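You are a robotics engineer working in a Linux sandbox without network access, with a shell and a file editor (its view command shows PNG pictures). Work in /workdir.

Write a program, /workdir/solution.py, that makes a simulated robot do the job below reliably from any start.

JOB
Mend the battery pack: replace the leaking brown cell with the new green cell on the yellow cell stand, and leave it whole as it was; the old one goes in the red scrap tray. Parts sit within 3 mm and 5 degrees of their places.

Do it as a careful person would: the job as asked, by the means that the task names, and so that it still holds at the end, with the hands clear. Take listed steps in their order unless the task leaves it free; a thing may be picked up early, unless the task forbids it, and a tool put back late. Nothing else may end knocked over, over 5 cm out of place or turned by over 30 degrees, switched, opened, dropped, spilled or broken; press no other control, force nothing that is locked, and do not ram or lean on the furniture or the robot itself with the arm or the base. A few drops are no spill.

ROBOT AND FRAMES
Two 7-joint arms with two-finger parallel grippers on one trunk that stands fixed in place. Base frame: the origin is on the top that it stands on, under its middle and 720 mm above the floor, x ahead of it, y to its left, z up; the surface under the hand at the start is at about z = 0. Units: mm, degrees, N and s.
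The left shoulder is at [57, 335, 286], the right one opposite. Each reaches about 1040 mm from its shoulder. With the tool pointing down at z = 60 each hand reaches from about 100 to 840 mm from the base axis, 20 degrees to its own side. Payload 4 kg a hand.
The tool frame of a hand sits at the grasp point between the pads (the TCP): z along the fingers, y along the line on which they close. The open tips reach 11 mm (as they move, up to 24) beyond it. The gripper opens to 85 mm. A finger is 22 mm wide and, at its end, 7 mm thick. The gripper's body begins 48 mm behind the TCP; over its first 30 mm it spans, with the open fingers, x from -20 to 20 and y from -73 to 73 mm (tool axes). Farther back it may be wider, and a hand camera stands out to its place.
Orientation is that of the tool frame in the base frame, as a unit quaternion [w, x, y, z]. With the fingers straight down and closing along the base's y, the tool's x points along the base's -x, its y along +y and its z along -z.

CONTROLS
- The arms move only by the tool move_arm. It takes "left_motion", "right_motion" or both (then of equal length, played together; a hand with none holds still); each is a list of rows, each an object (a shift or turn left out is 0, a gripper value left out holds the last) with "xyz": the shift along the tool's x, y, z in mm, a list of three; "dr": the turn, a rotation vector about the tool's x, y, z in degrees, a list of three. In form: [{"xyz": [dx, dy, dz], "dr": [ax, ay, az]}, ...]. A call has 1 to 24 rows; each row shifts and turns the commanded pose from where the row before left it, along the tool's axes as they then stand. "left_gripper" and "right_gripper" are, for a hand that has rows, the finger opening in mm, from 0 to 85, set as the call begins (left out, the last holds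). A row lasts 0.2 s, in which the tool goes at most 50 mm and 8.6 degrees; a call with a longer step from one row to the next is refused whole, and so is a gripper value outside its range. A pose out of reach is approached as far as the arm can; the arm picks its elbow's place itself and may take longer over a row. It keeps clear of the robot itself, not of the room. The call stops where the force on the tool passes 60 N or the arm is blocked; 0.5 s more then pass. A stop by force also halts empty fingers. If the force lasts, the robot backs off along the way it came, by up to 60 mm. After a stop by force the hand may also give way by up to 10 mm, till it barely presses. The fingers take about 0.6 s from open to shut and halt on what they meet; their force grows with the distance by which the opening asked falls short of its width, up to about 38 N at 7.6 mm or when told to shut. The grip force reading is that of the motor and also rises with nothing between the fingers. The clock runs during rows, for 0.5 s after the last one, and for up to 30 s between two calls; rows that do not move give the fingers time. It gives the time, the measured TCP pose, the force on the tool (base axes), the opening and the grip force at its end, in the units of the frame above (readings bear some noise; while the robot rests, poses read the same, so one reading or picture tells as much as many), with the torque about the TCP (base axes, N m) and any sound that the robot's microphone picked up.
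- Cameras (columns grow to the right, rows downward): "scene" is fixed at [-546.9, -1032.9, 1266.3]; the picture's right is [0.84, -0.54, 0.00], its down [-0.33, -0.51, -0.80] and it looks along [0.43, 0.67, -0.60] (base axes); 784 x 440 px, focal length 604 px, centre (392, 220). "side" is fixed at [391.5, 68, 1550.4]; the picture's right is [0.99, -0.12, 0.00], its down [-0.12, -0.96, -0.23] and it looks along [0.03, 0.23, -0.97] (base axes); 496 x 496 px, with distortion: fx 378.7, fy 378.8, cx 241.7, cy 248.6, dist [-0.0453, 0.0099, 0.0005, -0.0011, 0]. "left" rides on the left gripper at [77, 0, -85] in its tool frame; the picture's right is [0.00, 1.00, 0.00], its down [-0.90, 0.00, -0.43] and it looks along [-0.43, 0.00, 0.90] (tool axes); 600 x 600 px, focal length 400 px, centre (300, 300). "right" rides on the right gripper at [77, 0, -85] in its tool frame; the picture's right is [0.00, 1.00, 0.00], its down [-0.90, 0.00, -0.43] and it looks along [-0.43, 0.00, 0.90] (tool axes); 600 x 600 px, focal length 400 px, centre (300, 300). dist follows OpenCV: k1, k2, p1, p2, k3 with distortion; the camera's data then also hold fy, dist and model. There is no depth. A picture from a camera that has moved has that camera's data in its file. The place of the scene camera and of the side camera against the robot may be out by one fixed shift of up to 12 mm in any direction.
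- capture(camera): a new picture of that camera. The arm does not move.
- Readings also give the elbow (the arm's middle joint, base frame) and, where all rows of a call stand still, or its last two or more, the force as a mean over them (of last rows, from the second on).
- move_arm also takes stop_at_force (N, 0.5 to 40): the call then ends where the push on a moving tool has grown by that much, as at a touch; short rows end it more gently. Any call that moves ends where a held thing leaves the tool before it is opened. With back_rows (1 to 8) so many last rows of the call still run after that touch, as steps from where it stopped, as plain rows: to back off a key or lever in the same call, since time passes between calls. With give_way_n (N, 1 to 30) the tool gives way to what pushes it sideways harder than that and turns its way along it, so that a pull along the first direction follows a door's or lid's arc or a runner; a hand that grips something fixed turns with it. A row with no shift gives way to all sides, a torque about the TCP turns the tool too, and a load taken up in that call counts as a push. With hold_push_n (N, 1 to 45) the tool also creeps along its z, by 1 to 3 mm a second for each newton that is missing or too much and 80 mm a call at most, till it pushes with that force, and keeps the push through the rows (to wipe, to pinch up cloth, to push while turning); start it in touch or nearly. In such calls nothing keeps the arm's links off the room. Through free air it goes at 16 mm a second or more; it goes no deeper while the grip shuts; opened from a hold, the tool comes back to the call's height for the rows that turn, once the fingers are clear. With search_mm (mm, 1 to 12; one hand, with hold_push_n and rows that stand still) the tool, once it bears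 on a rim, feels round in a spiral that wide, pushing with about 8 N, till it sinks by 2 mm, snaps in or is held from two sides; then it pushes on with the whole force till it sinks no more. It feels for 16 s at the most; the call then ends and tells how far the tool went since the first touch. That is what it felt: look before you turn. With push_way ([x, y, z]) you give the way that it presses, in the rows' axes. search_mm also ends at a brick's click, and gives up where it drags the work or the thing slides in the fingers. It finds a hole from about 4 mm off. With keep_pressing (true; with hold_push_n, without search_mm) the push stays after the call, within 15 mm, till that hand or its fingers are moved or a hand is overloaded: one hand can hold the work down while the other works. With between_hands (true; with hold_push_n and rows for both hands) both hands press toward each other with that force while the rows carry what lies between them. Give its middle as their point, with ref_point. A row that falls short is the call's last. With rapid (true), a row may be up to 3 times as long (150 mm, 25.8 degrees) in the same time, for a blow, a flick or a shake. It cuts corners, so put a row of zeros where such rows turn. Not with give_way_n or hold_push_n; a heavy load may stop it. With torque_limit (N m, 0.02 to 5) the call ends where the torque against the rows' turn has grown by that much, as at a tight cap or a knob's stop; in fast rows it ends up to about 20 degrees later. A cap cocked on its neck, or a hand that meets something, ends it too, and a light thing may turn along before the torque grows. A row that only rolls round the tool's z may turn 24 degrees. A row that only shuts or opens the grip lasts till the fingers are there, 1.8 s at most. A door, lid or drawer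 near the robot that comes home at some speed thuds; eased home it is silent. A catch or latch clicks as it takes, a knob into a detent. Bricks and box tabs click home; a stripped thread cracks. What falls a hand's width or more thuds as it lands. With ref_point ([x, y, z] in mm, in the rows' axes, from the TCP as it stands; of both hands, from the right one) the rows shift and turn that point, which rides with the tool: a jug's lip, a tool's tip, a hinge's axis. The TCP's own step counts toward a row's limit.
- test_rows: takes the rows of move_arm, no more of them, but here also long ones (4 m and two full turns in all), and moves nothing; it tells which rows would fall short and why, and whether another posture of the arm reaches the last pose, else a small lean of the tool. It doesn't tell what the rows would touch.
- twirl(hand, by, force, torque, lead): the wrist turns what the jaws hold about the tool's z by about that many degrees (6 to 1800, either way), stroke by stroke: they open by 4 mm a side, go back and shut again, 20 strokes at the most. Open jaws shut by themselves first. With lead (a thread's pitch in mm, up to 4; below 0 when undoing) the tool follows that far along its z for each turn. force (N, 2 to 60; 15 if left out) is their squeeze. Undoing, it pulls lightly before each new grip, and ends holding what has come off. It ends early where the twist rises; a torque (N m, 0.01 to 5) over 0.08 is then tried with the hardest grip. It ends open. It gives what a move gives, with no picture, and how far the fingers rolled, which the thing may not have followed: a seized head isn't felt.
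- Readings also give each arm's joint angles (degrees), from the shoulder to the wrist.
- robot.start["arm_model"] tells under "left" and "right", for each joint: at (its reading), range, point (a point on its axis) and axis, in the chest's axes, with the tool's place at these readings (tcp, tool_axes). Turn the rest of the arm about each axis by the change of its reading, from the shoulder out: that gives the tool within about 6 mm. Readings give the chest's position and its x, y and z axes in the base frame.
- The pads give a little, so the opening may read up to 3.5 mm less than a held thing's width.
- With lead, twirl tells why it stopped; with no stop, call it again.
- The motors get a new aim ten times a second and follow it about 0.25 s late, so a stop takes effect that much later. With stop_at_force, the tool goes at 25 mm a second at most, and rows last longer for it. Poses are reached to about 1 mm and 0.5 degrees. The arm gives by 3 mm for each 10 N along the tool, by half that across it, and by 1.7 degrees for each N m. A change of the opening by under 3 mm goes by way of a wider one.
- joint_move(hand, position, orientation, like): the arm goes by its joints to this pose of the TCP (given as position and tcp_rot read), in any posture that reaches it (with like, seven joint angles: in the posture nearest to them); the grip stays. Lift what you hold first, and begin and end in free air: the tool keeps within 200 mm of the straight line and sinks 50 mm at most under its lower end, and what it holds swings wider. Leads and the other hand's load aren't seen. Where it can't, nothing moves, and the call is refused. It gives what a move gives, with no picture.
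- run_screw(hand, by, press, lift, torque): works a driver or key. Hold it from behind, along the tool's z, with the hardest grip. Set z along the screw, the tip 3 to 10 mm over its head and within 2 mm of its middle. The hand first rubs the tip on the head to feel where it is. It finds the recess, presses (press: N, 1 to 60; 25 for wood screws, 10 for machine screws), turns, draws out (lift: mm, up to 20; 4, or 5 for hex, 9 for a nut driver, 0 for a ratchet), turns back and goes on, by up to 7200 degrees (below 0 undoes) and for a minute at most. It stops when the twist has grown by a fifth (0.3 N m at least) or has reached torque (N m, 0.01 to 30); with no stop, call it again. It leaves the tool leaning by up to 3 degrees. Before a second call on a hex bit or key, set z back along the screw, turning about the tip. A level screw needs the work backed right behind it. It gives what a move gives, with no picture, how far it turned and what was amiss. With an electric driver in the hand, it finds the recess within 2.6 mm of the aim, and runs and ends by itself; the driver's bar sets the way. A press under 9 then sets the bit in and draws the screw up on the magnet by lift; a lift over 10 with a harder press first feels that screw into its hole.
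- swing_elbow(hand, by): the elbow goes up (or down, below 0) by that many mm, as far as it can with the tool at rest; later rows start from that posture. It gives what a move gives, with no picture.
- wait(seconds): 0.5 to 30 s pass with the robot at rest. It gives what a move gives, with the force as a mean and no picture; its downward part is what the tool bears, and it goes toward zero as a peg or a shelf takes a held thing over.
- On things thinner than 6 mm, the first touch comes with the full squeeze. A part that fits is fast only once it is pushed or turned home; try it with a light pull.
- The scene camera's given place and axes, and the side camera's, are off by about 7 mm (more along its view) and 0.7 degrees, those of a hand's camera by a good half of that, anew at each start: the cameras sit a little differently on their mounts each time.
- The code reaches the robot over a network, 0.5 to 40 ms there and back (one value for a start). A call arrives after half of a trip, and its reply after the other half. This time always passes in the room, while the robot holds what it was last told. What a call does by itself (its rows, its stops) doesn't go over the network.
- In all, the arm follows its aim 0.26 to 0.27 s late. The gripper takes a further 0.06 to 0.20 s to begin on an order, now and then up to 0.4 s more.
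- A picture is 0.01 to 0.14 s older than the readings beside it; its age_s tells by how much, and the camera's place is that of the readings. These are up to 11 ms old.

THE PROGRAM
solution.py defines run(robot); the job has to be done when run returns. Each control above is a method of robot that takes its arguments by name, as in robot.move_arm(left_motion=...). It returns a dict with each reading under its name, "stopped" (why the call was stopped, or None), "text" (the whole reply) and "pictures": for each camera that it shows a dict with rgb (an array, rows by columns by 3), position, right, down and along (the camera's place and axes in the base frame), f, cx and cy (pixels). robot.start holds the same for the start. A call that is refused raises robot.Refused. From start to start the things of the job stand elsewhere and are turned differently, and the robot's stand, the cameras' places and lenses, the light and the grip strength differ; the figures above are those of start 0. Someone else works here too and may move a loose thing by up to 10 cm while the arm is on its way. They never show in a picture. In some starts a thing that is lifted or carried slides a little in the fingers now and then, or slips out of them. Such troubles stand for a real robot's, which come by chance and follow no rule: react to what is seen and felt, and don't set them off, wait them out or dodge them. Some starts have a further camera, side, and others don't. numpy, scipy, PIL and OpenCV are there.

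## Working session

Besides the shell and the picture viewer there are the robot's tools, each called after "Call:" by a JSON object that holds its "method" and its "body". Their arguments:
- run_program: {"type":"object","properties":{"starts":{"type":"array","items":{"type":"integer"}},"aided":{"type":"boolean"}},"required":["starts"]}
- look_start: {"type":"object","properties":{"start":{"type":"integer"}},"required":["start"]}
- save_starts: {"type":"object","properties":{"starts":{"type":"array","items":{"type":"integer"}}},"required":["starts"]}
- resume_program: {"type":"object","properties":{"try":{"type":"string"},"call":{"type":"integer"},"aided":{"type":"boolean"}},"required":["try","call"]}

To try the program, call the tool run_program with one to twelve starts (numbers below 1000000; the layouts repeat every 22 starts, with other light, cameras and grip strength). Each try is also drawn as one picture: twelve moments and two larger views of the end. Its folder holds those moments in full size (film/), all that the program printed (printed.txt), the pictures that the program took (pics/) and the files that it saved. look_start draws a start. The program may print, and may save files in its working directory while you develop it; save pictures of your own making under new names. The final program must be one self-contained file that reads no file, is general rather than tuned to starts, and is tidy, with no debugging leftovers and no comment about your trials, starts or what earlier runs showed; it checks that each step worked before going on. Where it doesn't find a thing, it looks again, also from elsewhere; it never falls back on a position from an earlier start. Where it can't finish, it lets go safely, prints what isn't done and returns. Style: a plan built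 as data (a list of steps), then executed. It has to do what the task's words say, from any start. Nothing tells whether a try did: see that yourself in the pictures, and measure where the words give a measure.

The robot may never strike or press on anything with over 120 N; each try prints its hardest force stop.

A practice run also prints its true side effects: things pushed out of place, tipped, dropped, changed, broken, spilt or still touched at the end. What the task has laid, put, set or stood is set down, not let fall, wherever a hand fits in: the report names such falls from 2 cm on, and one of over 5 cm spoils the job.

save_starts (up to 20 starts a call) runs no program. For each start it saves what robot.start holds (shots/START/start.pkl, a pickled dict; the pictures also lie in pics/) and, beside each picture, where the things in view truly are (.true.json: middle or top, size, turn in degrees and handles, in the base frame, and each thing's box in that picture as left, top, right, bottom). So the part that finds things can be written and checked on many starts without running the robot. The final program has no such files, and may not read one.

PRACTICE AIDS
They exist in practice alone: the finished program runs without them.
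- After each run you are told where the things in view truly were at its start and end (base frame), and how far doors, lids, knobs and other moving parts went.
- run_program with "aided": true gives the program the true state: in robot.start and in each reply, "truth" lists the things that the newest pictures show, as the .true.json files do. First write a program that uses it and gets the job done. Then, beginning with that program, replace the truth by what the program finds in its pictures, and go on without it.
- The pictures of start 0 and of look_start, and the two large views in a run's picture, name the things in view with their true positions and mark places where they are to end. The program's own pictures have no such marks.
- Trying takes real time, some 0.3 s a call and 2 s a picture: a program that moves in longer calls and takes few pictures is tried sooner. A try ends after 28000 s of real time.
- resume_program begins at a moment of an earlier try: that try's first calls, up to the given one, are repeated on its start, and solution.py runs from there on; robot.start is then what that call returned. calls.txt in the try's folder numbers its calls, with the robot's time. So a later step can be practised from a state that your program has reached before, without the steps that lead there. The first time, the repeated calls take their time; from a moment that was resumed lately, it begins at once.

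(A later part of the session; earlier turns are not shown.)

Call:
{"method": "run_program", "body": {"starts": [2286,2287,2288,2289,2290,2291,2292,2293,2294,2295,2296,2297]}}

```text
start 2286: the program ran to its end; ended at 324 s after 188 calls; force stops 0; side effects: none; picture: runs/047_start2286/film.png
truly, at the start (base frame, mm): battery pack case middle [143.0, 125.0, 39.0], turned -83.0 degrees; green cell middle [217.0, -34.0, 33.0], turned 70.0 degrees; pack cover middle [141.0, 143.0, 61.0], turned -83.0 degrees; red scrap tray top [60.0, -170.0, 3.0], turned -90.0 degrees; leaflet middle [399.0, 87.0, 133.0], turned -84.0 degrees; yellow cell stand middle [180.0, -125.0, 10.0], turned -90.0 degrees
truly, at the end (base frame, mm): battery pack case middle [145.0, 126.0, 39.0], turned -83.0 degrees; green cell middle [145.0, 121.0, 37.0], turned 157.0 degrees; pack cover middle [142.0, 144.0, 61.0], turned -83.0 degrees; leaking brown cell middle [50.0, -181.0, 12.0], turned 144.0 degrees; red scrap tray top [60.0, -170.0, 3.0], turned -90.0 degrees; alcohol bottle cap middle [280.0, -660.0, 117.0], turned 90.0 degrees; parts washing cup middle [320.0, -560.0, 25.0], turned 90.0 degrees; cleaning alcohol bottle middle [280.0, -660.0, 58.0], turned 90.0 degrees; dusting brush middle [148.0, -515.0, 4.0], turned 10.0 degrees; blackened fuse middle [150.0, -400.0, 3.0], turned 100.0 degrees
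truly, parts that move: spares drawer slides from 0 (shut) to 280 (open) mm: 0 at the start, 0 to 0 on the way, 0 at the end
The pack is mended.

start 2287: the program ran to its end; ended at 433 s after 237 calls; force stops 0; side effects: none; picture: runs/047_start2287/film.png
truly, at the start (base frame, mm): battery pack case middle [197.0, 172.0, 39.0], turned -94.0 degrees; green cell middle [99.0, 68.0, 33.0], turned 54.0 degrees; pack cover middle [198.0, 189.0, 61.0], turned -94.0 degrees; red scrap tray top [60.0, -170.0, 3.0], turned -90.0 degrees; leaflet middle [353.0, 186.0, 133.0], turned -88.0 degrees; yellow cell stand middle [180.0, -125.0, 10.0], turned -90.0 degrees; soldering station plug middle [774.0, 500.0, 20.0], turned 90.0 degrees; soldering station switch middle [764.0, 669.0, 47.0], slid to 0.0 (shut 0.0, open 8.0)
truly, at the end (base frame, mm): battery pack case middle [222.0, 171.0, 39.0], turned -79.0 degrees; green cell middle [223.0, 166.0, 37.0], turned 52.0 degrees; pack cover middle [219.0, 189.0, 61.0], turned -79.0 degrees; leaking brown cell middle [54.0, -187.0, 12.0], turned -39.0 degrees; red scrap tray top [60.0, -170.0, 3.0], turned -90.0 degrees; parts washing cup middle [320.0, -560.0, 25.0], turned 90.0 degrees; dusting brush middle [148.0, -515.0, 4.0], turned 10.0 degrees
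truly, parts that move: soldering station switch slides from 0 (shut) to 8 (open) mm: 0 at the start, 0 to 0 on the way, 0 at the end; spares drawer slides from 0 (shut) to 280 (open) mm: 0 at the start, 0 to 0 on the way, 0 at the end
fit the contact board: the board does not come free
fit the contact board: the right hand cannot reach the seat of the board
fit the contact board: the right arm has lost the board
The pack is mended.

start 2288: the program ran to its end; ended at 331 s after 186 calls; force stops 0; side effects: none; picture: runs/047_start2288/film.png
truly, at the start (base frame, mm): battery pack case middle [150.0, 48.0, 39.0], turned -106.0 degrees; green cell middle [248.0, 41.0, 33.0], turned -26.0 degrees; pack cover middle [155.0, 64.0, 61.0], turned -106.0 degrees; red scrap tray top [60.0, -170.0, 3.0], turned -90.0 degrees; leaflet middle [393.0, 160.0, 133.0], turned -93.0 degrees; yellow cell stand middle [180.0, -125.0, 10.0], turned -90.0 degrees
truly, at the end (base frame, mm): battery pack case middle [148.0, 48.0, 39.0], turned -107.0 degrees; green cell middle [146.0, 42.0, 37.0], turned -137.0 degrees; pack cover middle [153.0, 64.0, 61.0], turned -107.0 degrees; leaking brown cell middle [53.0, -182.0, 12.0], turned 141.0 degrees; red scrap tray top [60.0, -170.0, 3.0], turned -90.0 degrees; alcohol bottle cap middle [280.0, -660.0, 117.0], turned 90.0 degrees; parts washing cup middle [320.0, -560.0, 25.0], turned 90.0 degrees; cleaning alcohol bottle middle [280.0, -660.0, 58.0], turned 90.0 degrees; dusting brush middle [148.0, -515.0, 4.0], turned 10.0 degrees; blackened fuse middle [150.0, -400.0, 3.0], turned 100.0 degrees
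truly, parts that move: spares drawer slides from 0 (shut) to 280 (open) mm: 0 at the start, 0 to 0 on the way, 0 at the end; tool drawer slides from 0 (shut) to 280 (open) mm: 0 at the start, 0 to 0 on the way, 0 at the end
The pack is mended.

start 2289: the program ran to its end; ended at 361 s after 191 calls; force stops 0; side effects: none; picture: runs/047_start2289/film.png
truly, at the start (base frame, mm): battery pack case middle [126.0, 15.0, 39.0], turned -111.0 degrees; green cell middle [242.0, -5.0, 33.0], turned 158.0 degrees; pack cover middle [132.0, 31.0, 61.0], turned -111.0 degrees; red scrap tray top [60.0, -170.0, 3.0], turned -90.0 degrees; leaflet middle [396.0, 69.0, 133.0], turned -88.0 degrees; yellow cell stand middle [180.0, -125.0, 10.0], turned -90.0 degrees
truly, at the end (base frame, mm): battery pack case middle [124.0, 12.0, 39.0], turned -112.0 degrees; pack cover middle [131.0, 28.0, 61.0], turned -112.0 degrees; leaking brown cell middle [51.0, -183.0, 12.0], turned 140.0 degrees; red scrap tray top [60.0, -170.0, 3.0], turned -90.0 degrees; alcohol bottle cap middle [280.0, -660.0, 117.0], turned 90.0 degrees; parts washing cup middle [320.0, -560.0, 25.0], turned 90.0 degrees; cleaning alcohol bottle middle [280.0, -660.0, 58.0], turned 90.0 degrees; dusting brush middle [148.0, -515.0, 4.0], turned 10.0 degrees; blackened fuse middle [150.0, -400.0, 3.0], turned 100.0 degrees
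truly, parts that move: spares drawer slides from 0 (shut) to 280 (open) mm: 0 at the start, 0 to 0 on the way, 0 at the end; tool drawer slides from 0 (shut) to 280 (open) mm: 0 at the start, 0 to 0 on the way, 0 at the end
The pack is mended.

start 2290: the program ran to its end; ended at 399 s after 209 calls; force stops 0; side effects: none; picture: runs/047_start2290/film.png
truly, at the start (base frame, mm): battery pack case middle [171.0, 113.0, 39.0], turned -45.0 degrees; green cell middle [284.0, -137.0, 9.0], turned -153.0 degrees; pack cover middle [159.0, 125.0, 61.0], turned -45.0 degrees; red scrap tray top [60.0, -170.0, 3.0], turned -90.0 degrees; leaflet middle [401.0, 191.0, 133.0], turned -95.0 degrees; yellow cell stand middle [233.0, -95.0, 10.0], turned -61.0 degrees; soldering station plug middle [774.0, 500.0, 20.0], turned 90.0 degrees; soldering station cord middle [818.0, 515.0, 38.0]; red scrap tray middle [60.0, -170.0, 12.0], turned -90.0 degrees; soldering station middle [788.0, 635.0, 12.0], turned 180.0 degrees; soldering heat dial middle [808.0, 667.0, 48.0], turned to 0.0 degrees (shut 0.0, open 120.0)
truly, at the end (base frame, mm): battery pack case middle [170.0, 114.0, 39.0], turned -45.0 degrees; green cell middle [125.0, 159.0, 37.0], turned -45.0 degrees; green cell middle [142.0, 143.0, 37.0], turned -45.0 degrees; green cell middle [174.0, 110.0, 37.0], turned 53.0 degrees; blue contact board middle [158.0, 126.0, 76.0], turned -45.0 degrees; pack cover middle [158.0, 126.0, 61.0], turned -45.0 degrees; leaking brown cell middle [53.0, -188.0, 12.0], turned -40.0 degrees; red scrap tray top [60.0, -170.0, 3.0], turned -90.0 degrees; alcohol bottle cap middle [280.0, -660.0, 117.0], turned 90.0 degrees; parts washing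 cup middle [320.0, -560.0, 25.0], turned 90.0 degrees; cleaning alcohol bottle middle [280.0, -660.0, 58.0], turned 90.0 degrees; dusting brush middle [148.0, -515.0, 4.0], turned 10.0 degrees
truly, parts that move: soldering heat dial turns from 0 (shut) to 120 (open) degrees: 0 at the start, 0 to 0 on the way, 0 at the end; spares drawer slides from 0 (shut) to 280 (open) mm: 0 at the start, 0 to 0 on the way, 0 at the end; tool drawer slides from 0 (shut) to 280 (open) mm: 0 at the start, 0 to 0 on the way, 0 at the end
The pack is mended.

start 2291: the program ran to its end; ended at 372 s after 212 calls; force stops 0; side effects: none; picture: runs/047_start2291/film.png
truly, at the start (base frame, mm): battery pack case middle [175.0, 170.0, 39.0], turned -88.0 degrees; green cell middle [209.0, -7.0, 33.0], turned -6.0 degrees; pack cover middle [174.0, 187.0, 61.0], turned -88.0 degrees; red scrap tray top [60.0, -170.0, 3.0], turned -90.0 degrees; leaflet middle [401.0, 99.0, 133.0], turned -90.0 degrees; yellow cell stand middle [180.0, -125.0, 10.0], turned -90.0 degrees; soldering station switch middle [764.0, 669.0, 47.0], slid to 0.0 (shut 0.0, open 8.0)
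truly, at the end (base frame, mm): battery pack case middle [172.0, 168.0, 39.0], turned -87.0 degrees; green cell middle [173.0, 163.0, 37.0], turned 91.0 degrees; pack cover middle [171.0, 186.0, 61.0], turned -87.0 degrees; leaking brown cell middle [53.0, -188.0, 12.0], turned -40.0 degrees; red scrap tray top [60.0, -170.0, 3.0], turned -90.0 degrees; alcohol bottle cap middle [280.0, -660.0, 117.0], turned 90.0 degrees; parts washing cup middle [320.0, -560.0, 25.0], turned 90.0 degrees; cleaning alcohol bottle middle [280.0, -660.0, 58.0], turned 90.0 degrees; dusting brush middle [148.0, -515.0, 4.0], turned 10.0 degrees; blackened fuse middle [150.0, -400.0, 3.0], turned 100.0 degrees
truly, parts that move: soldering station switch slides from 0 (shut) to 8 (open) mm: 0 at the start, 0 to 0 on the way, 0 at the end; spares drawer slides from 0 (shut) to 280 (open) mm: 0 at the start, 0 to 0 on the way, 0 at the end; tool drawer slides from 0 (shut) to 280 (open) mm: 0 at the start, 0 to 0 on the way, 0 at the end
fit the cover: the right arm has lost the cover
The pack is mended.

start 2292: the program ran to its end; ended at 405 s after 201 calls; force stops 0; side effects: none; picture: runs/047_start2292/film.png
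truly, at the start (base frame, mm): battery pack case middle [116.0, 212.0, 39.0], turned -15.0 degrees; green cell middle [124.0, -107.0, 33.0], turned -178.0 degrees; pack cover middle [99.0, 217.0, 61.0], turned -15.0 degrees; red scrap tray top [129.0, 7.0, 3.0], turned 95.0 degrees; leaflet middle [383.0, 181.0, 133.0], turned -84.0 degrees; red scrap tray middle [129.0, 7.0, 12.0], turned 95.0 degrees; yellow cell stand middle [180.0, -125.0, 10.0], turned -90.0 degrees
truly, at the end (base frame, mm): battery pack case middle [116.0, 214.0, 39.0], turned -15.0 degrees; green cell middle [122.0, 212.0, 37.0], turned 154.0 degrees; pack cover middle [99.0, 219.0, 61.0], turned -16.0 degrees; leaking brown cell middle [133.0, -8.0, 12.0], turned -14.0 degrees; red scrap tray top [129.0, 7.0, 3.0], turned 95.0 degrees; parts washing cup middle [320.0, -560.0, 25.0], turned 90.0 degrees; dusting brush middle [148.0, -515.0, 4.0], turned 10.0 degrees; blackened fuse middle [150.0, -400.0, 3.0], turned 100.0 degrees
truly, parts that move: spares drawer slides from 0 (shut) to 280 (open) mm: 0 at the start, 0 to 0 on the way, 0 at the end
The pack is mended.

start 2293: the program ran to its end; ended at 343 s after 191 calls; force stops 0; side effects: none; picture: runs/047_start2293/film.png
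truly, at the start (base frame, mm): battery pack case middle [121.0, 44.0, 39.0], turned -88.0 degrees; green cell middle [153.0, -203.0, 33.0], turned -57.0 degrees; pack cover middle [121.0, 61.0, 61.0], turned -88.0 degrees; red scrap tray top [60.0, -170.0, 3.0], turned -90.0 degrees; leaflet middle [393.0, 188.0, 133.0], turned -78.0 degrees; parts washing cup middle [320.0, -560.0, 25.0], turned 90.0 degrees; yellow cell stand middle [180.0, -125.0, 10.0], turned -90.0 degrees
truly, at the end (base frame, mm): battery pack case middle [121.0, 42.0, 39.0], turned -88.0 degrees; green cell middle [121.0, 36.0, 37.0], turned 24.0 degrees; pack cover middle [121.0, 59.0, 61.0], turned -88.0 degrees; leaking brown cell middle [52.0, -183.0, 12.0], turned 140.0 degrees; red scrap tray top [60.0, -170.0, 3.0], turned -90.0 degrees; alcohol bottle cap middle [280.0, -660.0, 117.0], turned 90.0 degrees; parts washing cup middle [320.0, -560.0, 25.0], turned 90.0 degrees; cleaning alcohol bottle middle [280.0, -660.0, 58.0], turned 90.0 degrees; dusting brush middle [148.0, -515.0, 4.0], turned 10.0 degrees; blackened fuse middle [150.0, -400.0, 3.0], turned 100.0 degrees
truly, parts that move: spares drawer slides from 0 (shut) to 280 (open) mm: 0 at the start, 0 to 0 on the way, 0 at the end; tool drawer slides from 0 (shut) to 280 (open) mm: 0 at the start, 0 to 0 on the way, 0 at the end
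The pack is mended.

start 2294: the program ran to its end; ended at 394 s after 201 calls; force stops 0; side effects: none; picture: runs/047_start2294/film.png
truly, at the start (base frame, mm): battery pack case middle [111.0, 196.0, 39.0], turned -20.0 degrees; green cell middle [120.0, -105.0, 33.0], turned -9.0 degrees; pack cover middle [95.0, 202.0, 61.0], turned -20.0 degrees; red scrap tray top [168.0, 29.0, 3.0], turned 172.0 degrees; leaflet middle [408.0, 66.0, 133.0], turned -91.0 degrees; red scrap tray middle [168.0, 29.0, 12.0], turned 172.0 degrees; yellow cell stand middle [180.0, -125.0, 10.0], turned -90.0 degrees; soldering station plug middle [774.0, 500.0, 20.0], turned 90.0 degrees; soldering station switch middle [764.0, 669.0, 47.0], slid to 0.0 (shut 0.0, open 8.0)
truly, at the end (base frame, mm): battery pack case middle [109.0, 198.0, 39.0], turned -20.0 degrees; green cell middle [113.0, 196.0, 37.0], turned -72.0 degrees; pack cover middle [92.0, 204.0, 61.0], turned -20.0 degrees; leaking brown cell middle [148.0, 30.0, 12.0], turned -98.0 degrees; red scrap tray top [167.0, 29.0, 3.0], turned 172.0 degrees; alcohol bottle cap middle [280.0, -660.0, 117.0], turned 90.0 degrees; parts washing cup middle [320.0, -560.0, 25.0], turned 90.0 degrees; cleaning alcohol bottle middle [280.0, -660.0, 58.0], turned 90.0 degrees; dusting brush middle [148.0, -515.0, 4.0], turned 10.0 degrees; blackened fuse middle [150.0, -400.0, 3.0], turned 100.0 degrees
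truly, parts that move: soldering station switch slides from 0 (shut) to 8 (open) mm: 0 at the start, 0 to 0 on the way, 0 at the end; spares drawer slides from 0 (shut) to 280 (open) mm: 0 at the start, 0 to 0 on the way, 0 at the end
The pack is mended.

start 2295: the program ran to its end; ended at 417 s after 224 calls; force stops 0; side effects: none; picture: runs/047_start2295/film.png
truly, at the start (base frame, mm): battery pack case middle [187.0, 126.0, 39.0], turned -97.0 degrees; green cell middle [202.0, -196.0, 33.0], turned -131.0 degrees; pack cover middle [189.0, 143.0, 61.0], turned -97.0 degrees; red scrap tray top [60.0, -170.0, 3.0], turned -90.0 degrees; leaflet middle [363.0, 210.0, 133.0], turned -86.0 degrees; yellow cell stand middle [180.0, -125.0, 10.0], turned -90.0 degrees; soldering station plug middle [774.0, 500.0, 20.0], turned 90.0 degrees; soldering station cord middle [818.0, 516.0, 38.0]
truly, at the end (base frame, mm): battery pack case middle [187.0, 127.0, 39.0], turned -96.0 degrees; pack cover middle [189.0, 145.0, 61.0], turned -96.0 degrees; leaking brown cell middle [56.0, -191.0, 12.0], turned -39.0 degrees; red scrap tray top [60.0, -170.0, 3.0], turned -90.0 degrees; alcohol bottle cap middle [280.0, -660.0, 117.0], turned 90.0 degrees; parts washing cup middle [320.0, -560.0, 25.0], turned 90.0 degrees; cleaning alcohol bottle middle [280.0, -660.0, 58.0], turned 90.0 degrees; dusting brush middle [148.0, -515.0, 4.0], turned 10.0 degrees; blackened fuse middle [150.0, -400.0, 3.0], turned 100.0 degrees
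truly, parts that move: spares drawer slides from 0 (shut) to 280 (open) mm: 0 at the start, 0 to 0 on the way, 0 at the end; tool drawer slides from 0 (shut) to 280 (open) mm: 0 at the start, 0 to 0 on the way, 0 at the end
fit the new cell: the right arm has lost the new cell
The pack is mended.

start 2296: the program ran to its end; ended at 366 s after 194 calls; force stops 0; side effects: none; picture: runs/047_start2296/film.png
truly, at the start (base frame, mm): battery pack case middle [144.0, 59.0, 39.0], turned -45.0 degrees; green cell middle [101.0, 212.0, 33.0], turned -91.0 degrees; pack cover middle [132.0, 72.0, 61.0], turned -45.0 degrees; red scrap tray top [60.0, -170.0, 3.0], turned -90.0 degrees; leaflet middle [406.0, 78.0, 133.0], turned -107.0 degrees; yellow cell stand middle [180.0, -125.0, 10.0], turned -90.0 degrees
truly, at the end (base frame, mm): battery pack case middle [143.0, 60.0, 39.0], turned -45.0 degrees; green cell middle [147.0, 55.0, 37.0], turned -109.0 degrees; pack cover middle [131.0, 72.0, 61.0], turned -45.0 degrees; leaking brown cell middle [51.0, -186.0, 12.0], turned -40.0 degrees; red scrap tray top [60.0, -170.0, 3.0], turned -90.0 degrees; alcohol bottle cap middle [280.0, -660.0, 117.0], turned 90.0 degrees; parts washing cup middle [320.0, -560.0, 25.0], turned 90.0 degrees; cleaning alcohol bottle middle [280.0, -660.0, 58.0], turned 90.0 degrees; dusting brush middle [148.0, -515.0, 4.0], turned 10.0 degrees; blackened fuse middle [150.0, -400.0, 3.0], turned 100.0 degrees
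truly, parts that move: spares drawer slides from 0 (shut) to 280 (open) mm: 0 at the start, 0 to 0 on the way, 0 at the end
The pack is mended.

start 2297: the program ran to its end; ended at 372 s after 195 calls; force stops 0; side effects: none; picture: runs/047_start2297/film.png
truly, at the start (base frame, mm): battery pack case middle [166.0, 158.0, 39.0], turned -40.0 degrees; green cell middle [217.0, -28.0, 33.0], turned -65.0 degrees; pack cover middle [152.0, 170.0, 61.0], turned -40.0 degrees; red scrap tray top [60.0, -170.0, 3.0], turned -90.0 degrees; leaflet middle [383.0, 78.0, 133.0], turned -87.0 degrees; yellow cell stand middle [180.0, -125.0, 10.0], turned -90.0 degrees
truly, at the end (base frame, mm): battery pack case middle [166.0, 159.0, 39.0], turned -39.0 degrees; pack cover middle [152.0, 170.0, 61.0], turned -39.0 degrees; leaking brown cell middle [53.0, -187.0, 12.0], turned -39.0 degrees; red scrap tray top [60.0, -170.0, 3.0], turned -90.0 degrees; parts washing cup middle [320.0, -560.0, 25.0], turned 90.0 degrees; cleaning alcohol bottle middle [280.0, -660.0, 58.0], turned 90.0 degrees; dusting brush middle [148.0, -515.0, 4.0], turned 10.0 degrees
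truly, parts that move: spares drawer slides from 0 (shut) to 280 (open) mm: 0 at the start, 0 to 0 on the way, 0 at the end; tool drawer slides from 0 (shut) to 280 (open) mm: 0 at the start, 0 to 0 on the way, 0 at the end
The pack is mended.
```

```bash
cd /workdir && cp solution.py dev/old/solution_047.py && mkdir -p dev/old/src11 && cp src/*.py dev/old/src11/ && sed -n 860,1300p solution.py
```

```text
        if self.load:
            if self.calibrated:
                self.measure_hold(view)
            view.hide(self.load, self.pose @ self.hold)
        return view

    def measure_hold(self, view):
        """Takes on a new hold where the picture shows the load clearly elsewhere: sunk, as is usual, or else swung."""
        def best(slides, looks, frame, slack, **options):
            poses = [frame @ shift(x, 0, z) @ turn(y=tilt) @ inv(frame) @ believed for x, z, tilt in slides]
            return max((fit([view], patches, pose, frame, slack, **options) for pose in poses for patches in looks),
                       key=lambda match: match.merit)

        thing, believed = self.load, self.pose @ self.hold
        steady = best([(0, 0, 0)], thing.looks, self.pose, IN_FINGERS / 20, reaches=(4, 3))
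        sunk = best(SINKS, thing.looks, frame_at(self.pose[:3, 3], self.pose[:3, 1]), SINKING, reaches=(8, 4, 3))
        swung = best(SLIDES, [thing.patches], self.pose, IN_FINGERS)
        share, doubt = (0.45, 1.6) if thing.is_cell else (0.7, 1.25)
        for match, least in ((sunk, 1.1 * steady.merit), (swung, doubt * max(steady.merit, sunk.merit))):
            pixels = view.project(place(match.pose, thing.ends)) - view.project(place(believed, thing.ends))
            if match.share > share and match.count > 30 and match.merit > least and norm(pixels, axis=1).max() > 3.5:
                self.hold = held_as(thing, inv(self.pose) @ match.pose)

    def has_slid(self):
        """Looks whether the load has slid far in the fingers."""
        hold = self.hold
        self.look()
        return self.load.offset(hold, self.hold) > 4

    # ---- planning

    def body(self):
        """The arm as an obstacle to the other one."""
        points = self.arm.forward(self.q[None])[1][0]
        centres, radii = self.arm.spheres(self.q[None], self.gap)
        solids = [rod(points[1], points[3], 56), rod(points[3], points[5], 50), balls(centres[0, 14:], radii[14:])]
        return solids + ([box(self.pose @ self.hold, *block) for block in self.load.blocks] if self.load else [])

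    def clearance(self, q, gap, loaded, alone=False):
        """For each posture, the room left to the table, to the things on it and to the robot itself."""
        if len(q) > BATCH:
            return np.hstack([self.clearance(part, gap, loaded, alone) for part in np.array_split(q, 2)])
        centres, radii = self.arm.spheres(q, gap)
        if loaded and self.load:
            points = place(self.arm.forward(q)[0] @ self.hold, self.load.points(25))
            centres, radii = np.hstack([centres, points]), np.r_[radii, np.ones(points.shape[1])]
        things = np.minimum(nearest(self.obstacles(), centres), centres[..., 2] + 1e3 * (radii < 13)) - radii
        arms = nearest([self.other.arm.column] + ([] if alone else self.other.body()), centres)
        arms[:, 8:] = np.minimum(arms[:, 8:], self.arm.column(centres[:, 8:]))
        body = np.minimum(arms - radii.clip(0, 30) / 2, nearest(TRUNK, centres) - (radii - 15).clip(0, 15)) - radii
        return (centres[..., 2] - radii).min(1), things.min(1), body.min(1)

    def options(self, paths, costs, gap, alone=False):
        """Rates the tool paths (n x k poses) with each swing of the elbow.

        Gives the score, the number of the path and the first posture of those that work, the best first.
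        """
        paths = np.asarray(paths)
        spheres = hand_spheres(gap)
        centres = place(paths, spheres[:, :3])
        clear = np.minimum(nearest(self.obstacles(), centres), centres[..., 2] + 1) > spheres[:, 3]
        leans = np.degrees(np.arccos((-paths[:, 0, 2, 2]).clip(-1, 1)))
        number = np.repeat(np.flatnonzero(clear.all((1, 2)) & (leans < 66) & (costs < np.inf)), len(SWINGS))
        swing = np.resize(SWINGS, len(number))
        scores = -(costs + leans ** 2 / 300)[number] - np.abs(swing) / 12
        if not len(number):
            return scores, number, np.zeros((0, 7))
        first = q = self.arm.postures(paths[number, 0], swing)[0]
        worst = np.full((3, len(q)), np.inf)
        for stage in range(paths.shape[1]):
            q, reached = self.arm.follow(q, paths[number, stage], 4)
            room = self.arm.room(q)
            able = reached & (room > 3)
            if able.any():
                _, things, body = self.clearance(q[able], gap, stage == 0, alone)
                worst[:, able] = np.minimum(worst[:, able], [things, body, room[able]])
            able &= (worst > 0).all(0)
            q, first, number, scores, worst = q[able], first[able], number[able], scores[able], worst[:, able]
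            if not len(q):
                break
        scores = scores + worst[0].clip(0, 15) + worst[1].clip(0, 25) + worst[2].clip(0, 20)
        for posture in self.shunned:
            distances = norm(paths[number, 0, :3, 3] - self.arm.forward(posture[None])[0][:, :3, 3], axis=1)
            scores -= (25 - norm(first - posture, axis=1) / 2).clip(0) + (20 - distances / 5).clip(0)
        order = np.argsort(-scores)
        return scores[order], number[order], first[order]

    def ease(self, paths, gap):
        """For each path, its best score with the other arm out of the way."""
        scores, numbers, _ = self.options(paths, 0, gap, alone=True)
        ease = np.full(len(paths), -np.inf)
        np.maximum.at(ease, numbers, scores)
        return ease

    def best(self, paths, costs, gap):
        """The score, the number and the first posture of the best path; near ones are preferred."""
        scores, numbers, postures = self.options(paths, costs, gap)
        if not len(scores):
            return -np.inf, None, None
        scores = scores - norm(postures - self.q, axis=1) / 25
        return scores.max(), numbers[scores.argmax()], postures[scores.argmax()]

    def room(self, q):
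        return np.min(self.clearance(q, self.gap, True), 0)

    # ---- doing

    def balk(self, why):
        self.aim = self.pose
        return Trouble(f'the {self.side} arm {why}')

    def note(self, reply):
        """Takes in the reply to a move, and sees that the load is still there."""
        self.read(reply)
        if self.reply['stopped']:
            self.aim = self.pose
        if self.load and (self.gap < self.width - 5 or 'left the tool' in (reply['stopped'] or '')):
            name = self.load.name
            self.release()      # the fingers may still pinch an edge of it
            raise self.balk(f'has lost the {name}')

    def arrived(self, goal):
        distance, angle = apart(self.pose, goal)
        if self.reply['stopped'] or distance > 5 or angle > 3:
            raise self.balk(f'stopped {distance:.0f} mm short')

    def was_refused(self, a, b):
        """Whether the way from one posture to another leads by a posture to which the arm would not go."""
        q = np.linspace(a, b, 30)[3:]
        return any(norm(q - posture, axis=1).min() < 10 for posture in self.refused)

    def hop(self, q):
        """Goes by the joints to a posture nearby. Tells whether the arm would."""
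        pose = self.arm.forward(q[None])[0][0]
        x, y, z, w = Rotation.from_matrix(pose[:3, :3]).as_quat().tolist()
        try:
            self.note(self.robot.joint_move(hand=self.side, position=pose[:3, 3].tolist(), orientation=[w, x, y, z],
                                            like=q.tolist()))
        except self.robot.Refused:
            self.refused.append(q)
            return False
        self.arrived(pose)
        self.aim = shift(*(pose - self.pose)[:3, 3]) @ self.pose
        return True

    def travel(self, goal):
        """Goes through free air to the posture, in hops short enough to stay on the planned route."""
        self.goal, self.refused = goal, []
        while len(self.refused) < 4:
            stops = Roadmap(self, goal).route()
            if stops is None:
                break
            hops = [np.linspace(a, b, int(np.max(np.abs(b - a) / ([40] * 6 + [120]))) + 2)[1:]
                    for a, b in zip([self.q, *stops], stops)]
            if all(self.hop(q) for q in np.vstack(hops)):
                return
        raise NoWay(f'the {self.side} arm finds no clear way')

    def approach(self, paths, costs, gap, what):
        """Travels to the beginning of the best of these paths, and tells which it is."""
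        _, number, posture = self.best(paths, costs, gap)
        if number is None:
            raise NoWay(f'the {self.side} hand cannot reach {what}')
        self.travel(posture)
        return number

    def look_at(self, points, poses, costs):
        """Takes a picture from that one of the poses which shows the points best."""
        camera = Camera(self.picture, np.eye(4), self.mount, self.gap)
        if self.load:
            camera.hide(self.load, self.hold)
        shown = camera.read(camera.free, camera.project(place(inv(poses), points))).mean(1)
        self.approach(poses[:, None], costs + 100 * (1 - shown), self.gap, 'a place to look from')
        return self.look()

    def rows(self, rows, **options):
        try:
            self.note(self.robot.move_arm(**{self.side + '_motion': rows}, **options))
        except self.robot.Refused as refusal:
            raise self.balk(f'refuses: {refusal}') from refusal

    def straight(self, goal, step, **options):
        """Moves the tool along a straight line, so many mm a row. Tells whether it was stopped."""
        distance, angle = apart(self.aim, goal)
        count = int(max(distance / step, angle / 3)) + 1
        way, twist = (inv(self.aim) @ goal)[:3, 3] / count, turn_of(inv(self.aim) @ goal) / count
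        rows = [{'xyz': (way @ turn(*twist * row)[:3, :3]).tolist(), 'dr': twist.tolist()} for row in range(count)]
        for first in range(0, count, 24):
            self.rows(rows[first:first + 24], **options)
            if self.reply['stopped']:
                return True
        self.aim = goal
        return False

    def line(self, goal, step=10):
        self.straight(goal, step)
        self.arrived(goal)

    def feel(self, goal, step=2, force=TOUCH):
        """Moves towards the goal till the tool touches something. Tells whether it did."""
        touched = self.straight(goal, step, stop_at_force=force)
        if not touched:
            self.arrived(goal)
        return touched

    def back_off(self, height):
        """Goes straight up towards that height, as far as the rest of the robot leaves room."""
        poses = np.array([above(self.pose, lift) for lift in np.arange(0, max(height - self.pose[2, 3], 1), 10)])
        q, reached = self.arm.follow([self.q] * len(poses), poses)
        room = self.clearance(q, self.gap, True)[2]
        steps = np.cumprod(reached & (room > min(room[0], 10) - 3)).sum()
        if steps > 1:
            self.aim = self.pose
            self.straight(poses[steps - 1], 4, stop_at_force=15)
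            self.aim = self.pose

    def weight(self):
        """What the tool bears, as a mean."""
        self.rows(STILL * 5)
        return -self.force[2]

    def bearing(self):
        """Presses lightly on what the load has met, and tells from the torque above which point that is."""
        self.straight(above(self.aim, -1.5), 1)
        push = max(-self.weight(), 2)
        return self.pose[:3, 3] + np.cross((0, 0, 1000), self.reply[self.side + '_ft_torque']) / push

    def fingers(self, gap):
        self.rows(STILL, **{self.side + '_gripper': gap})

    def grasp(self, thing, pose, tool, width):
        """Feels its way to the tool pose and shuts the fingers on the thing, which is at that pose."""
        thing.misses += 1
        if self.feel(tool, 4, 5):
            if apart(self.pose, tool)[0] > 5:
                raise Trouble(f'the fingers met something on their way to the {thing.name}')
            self.line(above(self.aim, 2))
        self.fingers(0)
        gap = self.gap
        if abs(gap - width) > 3.5:
            self.fingers(opening(width))
            raise Trouble(f'the fingers shut to {gap:.0f} mm instead of on the {thing.name}')
        miss = inv(self.pose) @ tool
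        centred = shift(miss[0, 3], 0, miss[2, 3]) @ turn(y=turn_of(miss)[1]) @ inv(tool) @ pose
        self.load, self.hold, self.width, self.sure_hold = thing, held_as(thing, centred), width, True
        self.attitude = turn(*turn_of(pose))
        thing.pose, thing.misses = None, 0

    def lift(self, height):
        """Lifts the load straight up. If it slides in the fingers, or jams, the hand sets it straight again."""
        start = self.aim @ self.hold
        for _ in range(4):
            jammed = self.feel(above(start, height) @ inv(self.hold), 4, 5)
            self.look()
            pose = self.pose @ self.hold
            if jammed:
                self.line(above(start, (pose - start)[2, 3]) @ inv(self.hold), 1)
            elif self.load.offset(pose, above(start, height)) < 7:
                return
        raise Trouble(f'the {self.load.name} does not come free')

    def release(self):
        thing, self.load = self.load, None
        thing.last_pose = self.pose @ self.hold
        self.fingers(opening(self.width))


# ---------------------------------------------------------------- grasps and places

HOVER = 45
OVER_PACK = 92
WITHIN_REACH = (240, -80, 0)
MEETING_POINTS = lattice((220, -240, 150), (340, 120, 220), 120)


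def hung(yaw, lean=0.0, roll=0.0):
    """Fingers down, the camera towards the yaw; the hand leans that way by lean, and to its left by roll."""
    return turn(z=yaw + 180) @ turn(y=-lean) @ turn(x=roll) @ FINGERS_DOWN


def pinch(lean, floor, middle):
    """A leaning tool whose finger tips stay above floor, and whose pads cross the z axis at the height middle."""
    tips = floor + 11 * abs(np.sin(np.radians(lean)))
    return shift(z=middle) @ hung(0, lean) @ shift(z=(middle - tips) / np.cos(np.radians(lean)) - 24)


def approaches(tools, distance):
    """Paths that come down to the tool poses as steeply as the plane between the fingers allows."""
    across = tools[:, :3, 1]
    back, paths = (0, 0, 1) - across * across[:, 2:], np.stack([tools, tools], 1)
    paths[:, 0, :3, 3] += distance * back / norm(back, axis=1, keepdims=True)
    return paths


def stands(pose):
    return bool(pose[2, 2] > 0.5)


@dataclass
class Grasp:
    cost: float
    width: float
    tools: np.ndarray   # poses of the tool, which all hold the thing alike


def grasps(thing, pose):
    """Ways to take the thing at that pose."""
    if not stands(pose):
        return list(grasps_of_fallen(thing, pose))
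    if thing.name == 'cover':
        spots = [(abs(x) / 5, x, 0) for x in (0, -20, 20, -36, 36)]
        if not thing.fitted:
            spots = [(abs(x) / 2.5 + 3 * z, x, z) for x in (0, -20, 20, -36, 36, -60, 60) for z in (0, 8)]
        ways = [(cost + abs(lean) / 5, 42, [flat(x, 0, yaw, z) @ pinch(lean, 33, 48)])
                for yaw in (0, 180) for lean in (0, -12, 12, -24, 24, -36) for cost, x, z in spots]
    elif thing.name == 'board':
        ways = [(abs(lean) / 2 + cost, width, [turn(z=yaw + spun) @ pinch(lean, 3.5, 10)])
                for cost, width, yaw in ((0, 16, 0), (30, 26, 90)) for spun in (0, 180) for lean in (0, -12, 12, 24)]
    else:
        ways = [(abs(lean) / 5, 18, turned(pinch(lean, 39 - abs(lean) / 6, 55), 180 if thing.fitted else 20))
                for lean in (0, -13, 13, -25, 25)]    # leaning more, the pads would catch the next cell too
    return [Grasp(cost, width, pose @ np.array(tools)) for cost, width, tools in ways]


def grasps_of_fallen(thing, pose):
    for cost, point, line, width, depth in thing.grips:
        line = pose[:3, :3] @ line
        if abs(line[2]) < 0.75:
            for yaw, lean in itertools.product((0, 180), (0, -20, 20, -35, 35, -45, 45, -55, 55)):
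                tool = frame_at(place(pose, [point])[0], line) @ turn(z=yaw) @ pinch(lean, -depth, 0)
                yield Grasp(cost + abs(lean) / 8, width, tool[None] @ shift(z=24 - tip_reach(width)))


def takeovers(thing, hold, width):
    """Poses, from the tool that holds the thing, in which the other tool can take it by its top; with costs."""
    giver, taker = hand_spheres(opening(width)), hand_spheres(opening(thing.width))
    for grasp in grasps(thing, UPRIGHT):
        for tool in hold @ grasp.tools:
            centres = place(np.array([tool, tool @ shift(z=-HOVER)]), taker[:, :3])
            room = (balls(giver[:, :3], giver[:, 3])(centres) - taker[:, 3]).min()
            if room > 4 and tool[2, 2] > -0.58 and grasp.width == thing.width:
                yield tool, grasp.cost + max(15 - room, 0) + 30 * max(-tool[2, 2], 0)


def nose_presses(pack):
    """Poses of a shut hand whose tips just touch the nose of the pack, with their costs."""
    poses, costs = [], []
    for yaw, lean, roll in itertools.product(range(-80, 81, 20), (20, 32, 44, 56), range(0, 360, 30)):
        tool = hung(yaw, lean) @ turn(z=roll)
        corners = place(tool, lattice((-11, -7, 24), (11, 7, 24)))
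        lowest = corners[corners[:, 2] < corners[:, 2].min() + 1].mean(0)
        poses.append(pack.pose @ NOSE_TOP @ shift(*-lowest) @ tool)
        costs.append(lean ** 2 / 200 + abs(yaw) / 20)
    return np.array(poses), np.array(costs)


def clear_shifts(thing, surroundings):
    """Level shifts that bring the thing into the open without running into anything, each with its cost."""
    points, ends = place(thing.pose, thing.points(12)), place(thing.pose, thing.ends)
    heading = np.degrees(np.arctan2(*(ends[1] - ends[0])[1::-1]))
    lengths = np.arange(0, 201, 4)
    for slant in range(0, 360, 30):
        shifts = lengths[:, None] * turn(z=heading + slant)[:3, 0]
        rooms = np.array([solid(points + shifts[:, None]).min(1) for solid in surroundings])
        clear = np.cumprod((rooms > rooms[:, :1].clip(None, 0) - 1.4).all(0)) > 0
        costs = (45 - rooms.min(0)).clip(0) + lengths / 10 + norm(points.mean(0) + shifts - WITHIN_REACH, axis=1) / 8
        for shortest, longest in ((24, 70), (70, 130), (130, 200)):
            able = np.flatnonzero(clear & (lengths >= shortest) & (lengths <= longest))
            if len(able):
                yield shifts[able[costs[able].argmin()]], costs[able].min() + 15 * (slant % 90 > 0)


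def pushes(thing, by):
    """Paths of a shut hand that give the thing this shift, each with its cost."""
    middle, way, spheres = thing.middle(thing.pose), by / norm(by), hand_spheres(0)
    for yaw, lean, roll in itertools.product(range(0, 360, 45), (0, -20, 20, -40), (0, -20, 20)):
        tools = np.tile(hung(np.degrees(np.arctan2(way[1], way[0])) + yaw, lean, roll), (40, 1, 1))
        tips = place(tools[0], lattice((-11, -7, 24), (11, 7, 24)))
        tools[:, :3, 3] = (*middle[:2] - tips.mean(0)[:2], max(middle[2] - 12, 3) - tips[:, 2].min())
        tools[:, :3, 3] -= np.arange(160, 0, -4)[:, None] * way
        room = (nearest(thing.solids(), place(tools, spheres[:, :3])) - spheres[:, 3]).min(1)
        start = tools[max((room < 3).argmax() - 1, 0)]
        line = [shift(*(by + 5 * way) * share) @ start for share in np.linspace(0, 1, 4)]
        yield [above(line[0], HOVER), *line, above(line[-1], HOVER)], 10 * (yaw % 90 > 0)


@dataclass
class Places:
    """Poses to one of which a thing is to go, what each costs, and from how high it is lowered."""
    poses: np.ndarray
    costs: np.ndarray = 0.0
    rise: float = HOVER

    def paths(self, hold):
        return descents(self.poses @ inv(hold), self.rise)


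def tray_places(tray):
    """Places for a cell on the floor of the tray, the flatter the cheaper."""
    poses, costs = [], []
    for yaw, x, side in itertools.product((0, 20, 40, 140, 160, 180, 200, 220, 320, 340), (0, -9, 9), (0, 180)):
        spot = tray.pose @ flat(x, 0, yaw, TRAY_FLOOR)
        for tilt in (90, 80, 70, 62):
            poses.append(spot @ shift(x=-CELL_LENGTH / 2) @ turn(y=tilt) @ shift(x=-9) @ turn(z=side))
            costs.append((90 - tilt) / 3 + abs(x) / 4 + 6 * abs(np.sin(np.radians(yaw))))
        poses.append(spot @ turn(z=side / 2))
        costs.append(50 + abs(x) / 4)
    return Places(np.array(poses), np.array(costs))


def seat_places(pack, thing):
    poses = [pack.pose @ thing.seat @ turn(z=yaw) for yaw in ((0, 180) if thing.is_cell else (0,))]
    return Places(np.array(poses), rise=OVER_PACK - thing.seat[2, 3])


# ---------------------------------------------------------------- the bench

BEYOND_BENCH = [box(UPRIGHT, (-500, -900, 0), (900, -500, 70)), box(UPRIGHT, (-500, -900, 0), (900, -590, 200)),
                box(UPRIGHT, (-500, 500, 0), (900, 900, 200)), box(UPRIGHT, (-900, -900, 0), (-180, 900, 900))]
ANY_THING = box(UPRIGHT, (*BENCH[0], 0), (*BENCH[1], 110))
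ANY_LEAFLET = box(UPRIGHT, (280, -250, 0), (600, 470, 280))
LOOKOUTS = [    # x, y, yaw
    (190, 70, 180), (220, -160, 180), (230, 190, 90), (130, -60, 100), (330, -220, 0), (250, -400, 0), (560, -300, 0)]
CALIBRATION_VIEWS = [   # distance, yaw against the line from the shoulder, offset in the picture
    (260, 90, -0.3), (260, 90, 0.3), (190, 15, 0), (240, -60, 0.3), (240, -60, -0.3)]
RESTS = {'left': (380, 640, 400), 'right': (380, -430, 380)}
ON_TABLE = np.array([20, 20, 0, 0, 0, 20.0])
NEAR_TABLE = np.array([20, 20, 3, 0, 0, 20.0])
PERCHED = np.array([20, 20, 20, 15, 15, 15.0])
ON_PACK = np.array([5, 5, 3, 2, 2, 5.0])
IN_SEAT = np.array([1, 1, 1, 0, 0, 0.0])
MOUNT_SLACK = np.array([3, 3, 5, 0.3, 0.3, 0.3])
LOOSE_PARTS = ('cover', 'board', 'new cell')
GRID = 5


class Bench:
    """The two hands and what is known of the things before them."""

    def __init__(self, robot):
        self.things = make_things()
```

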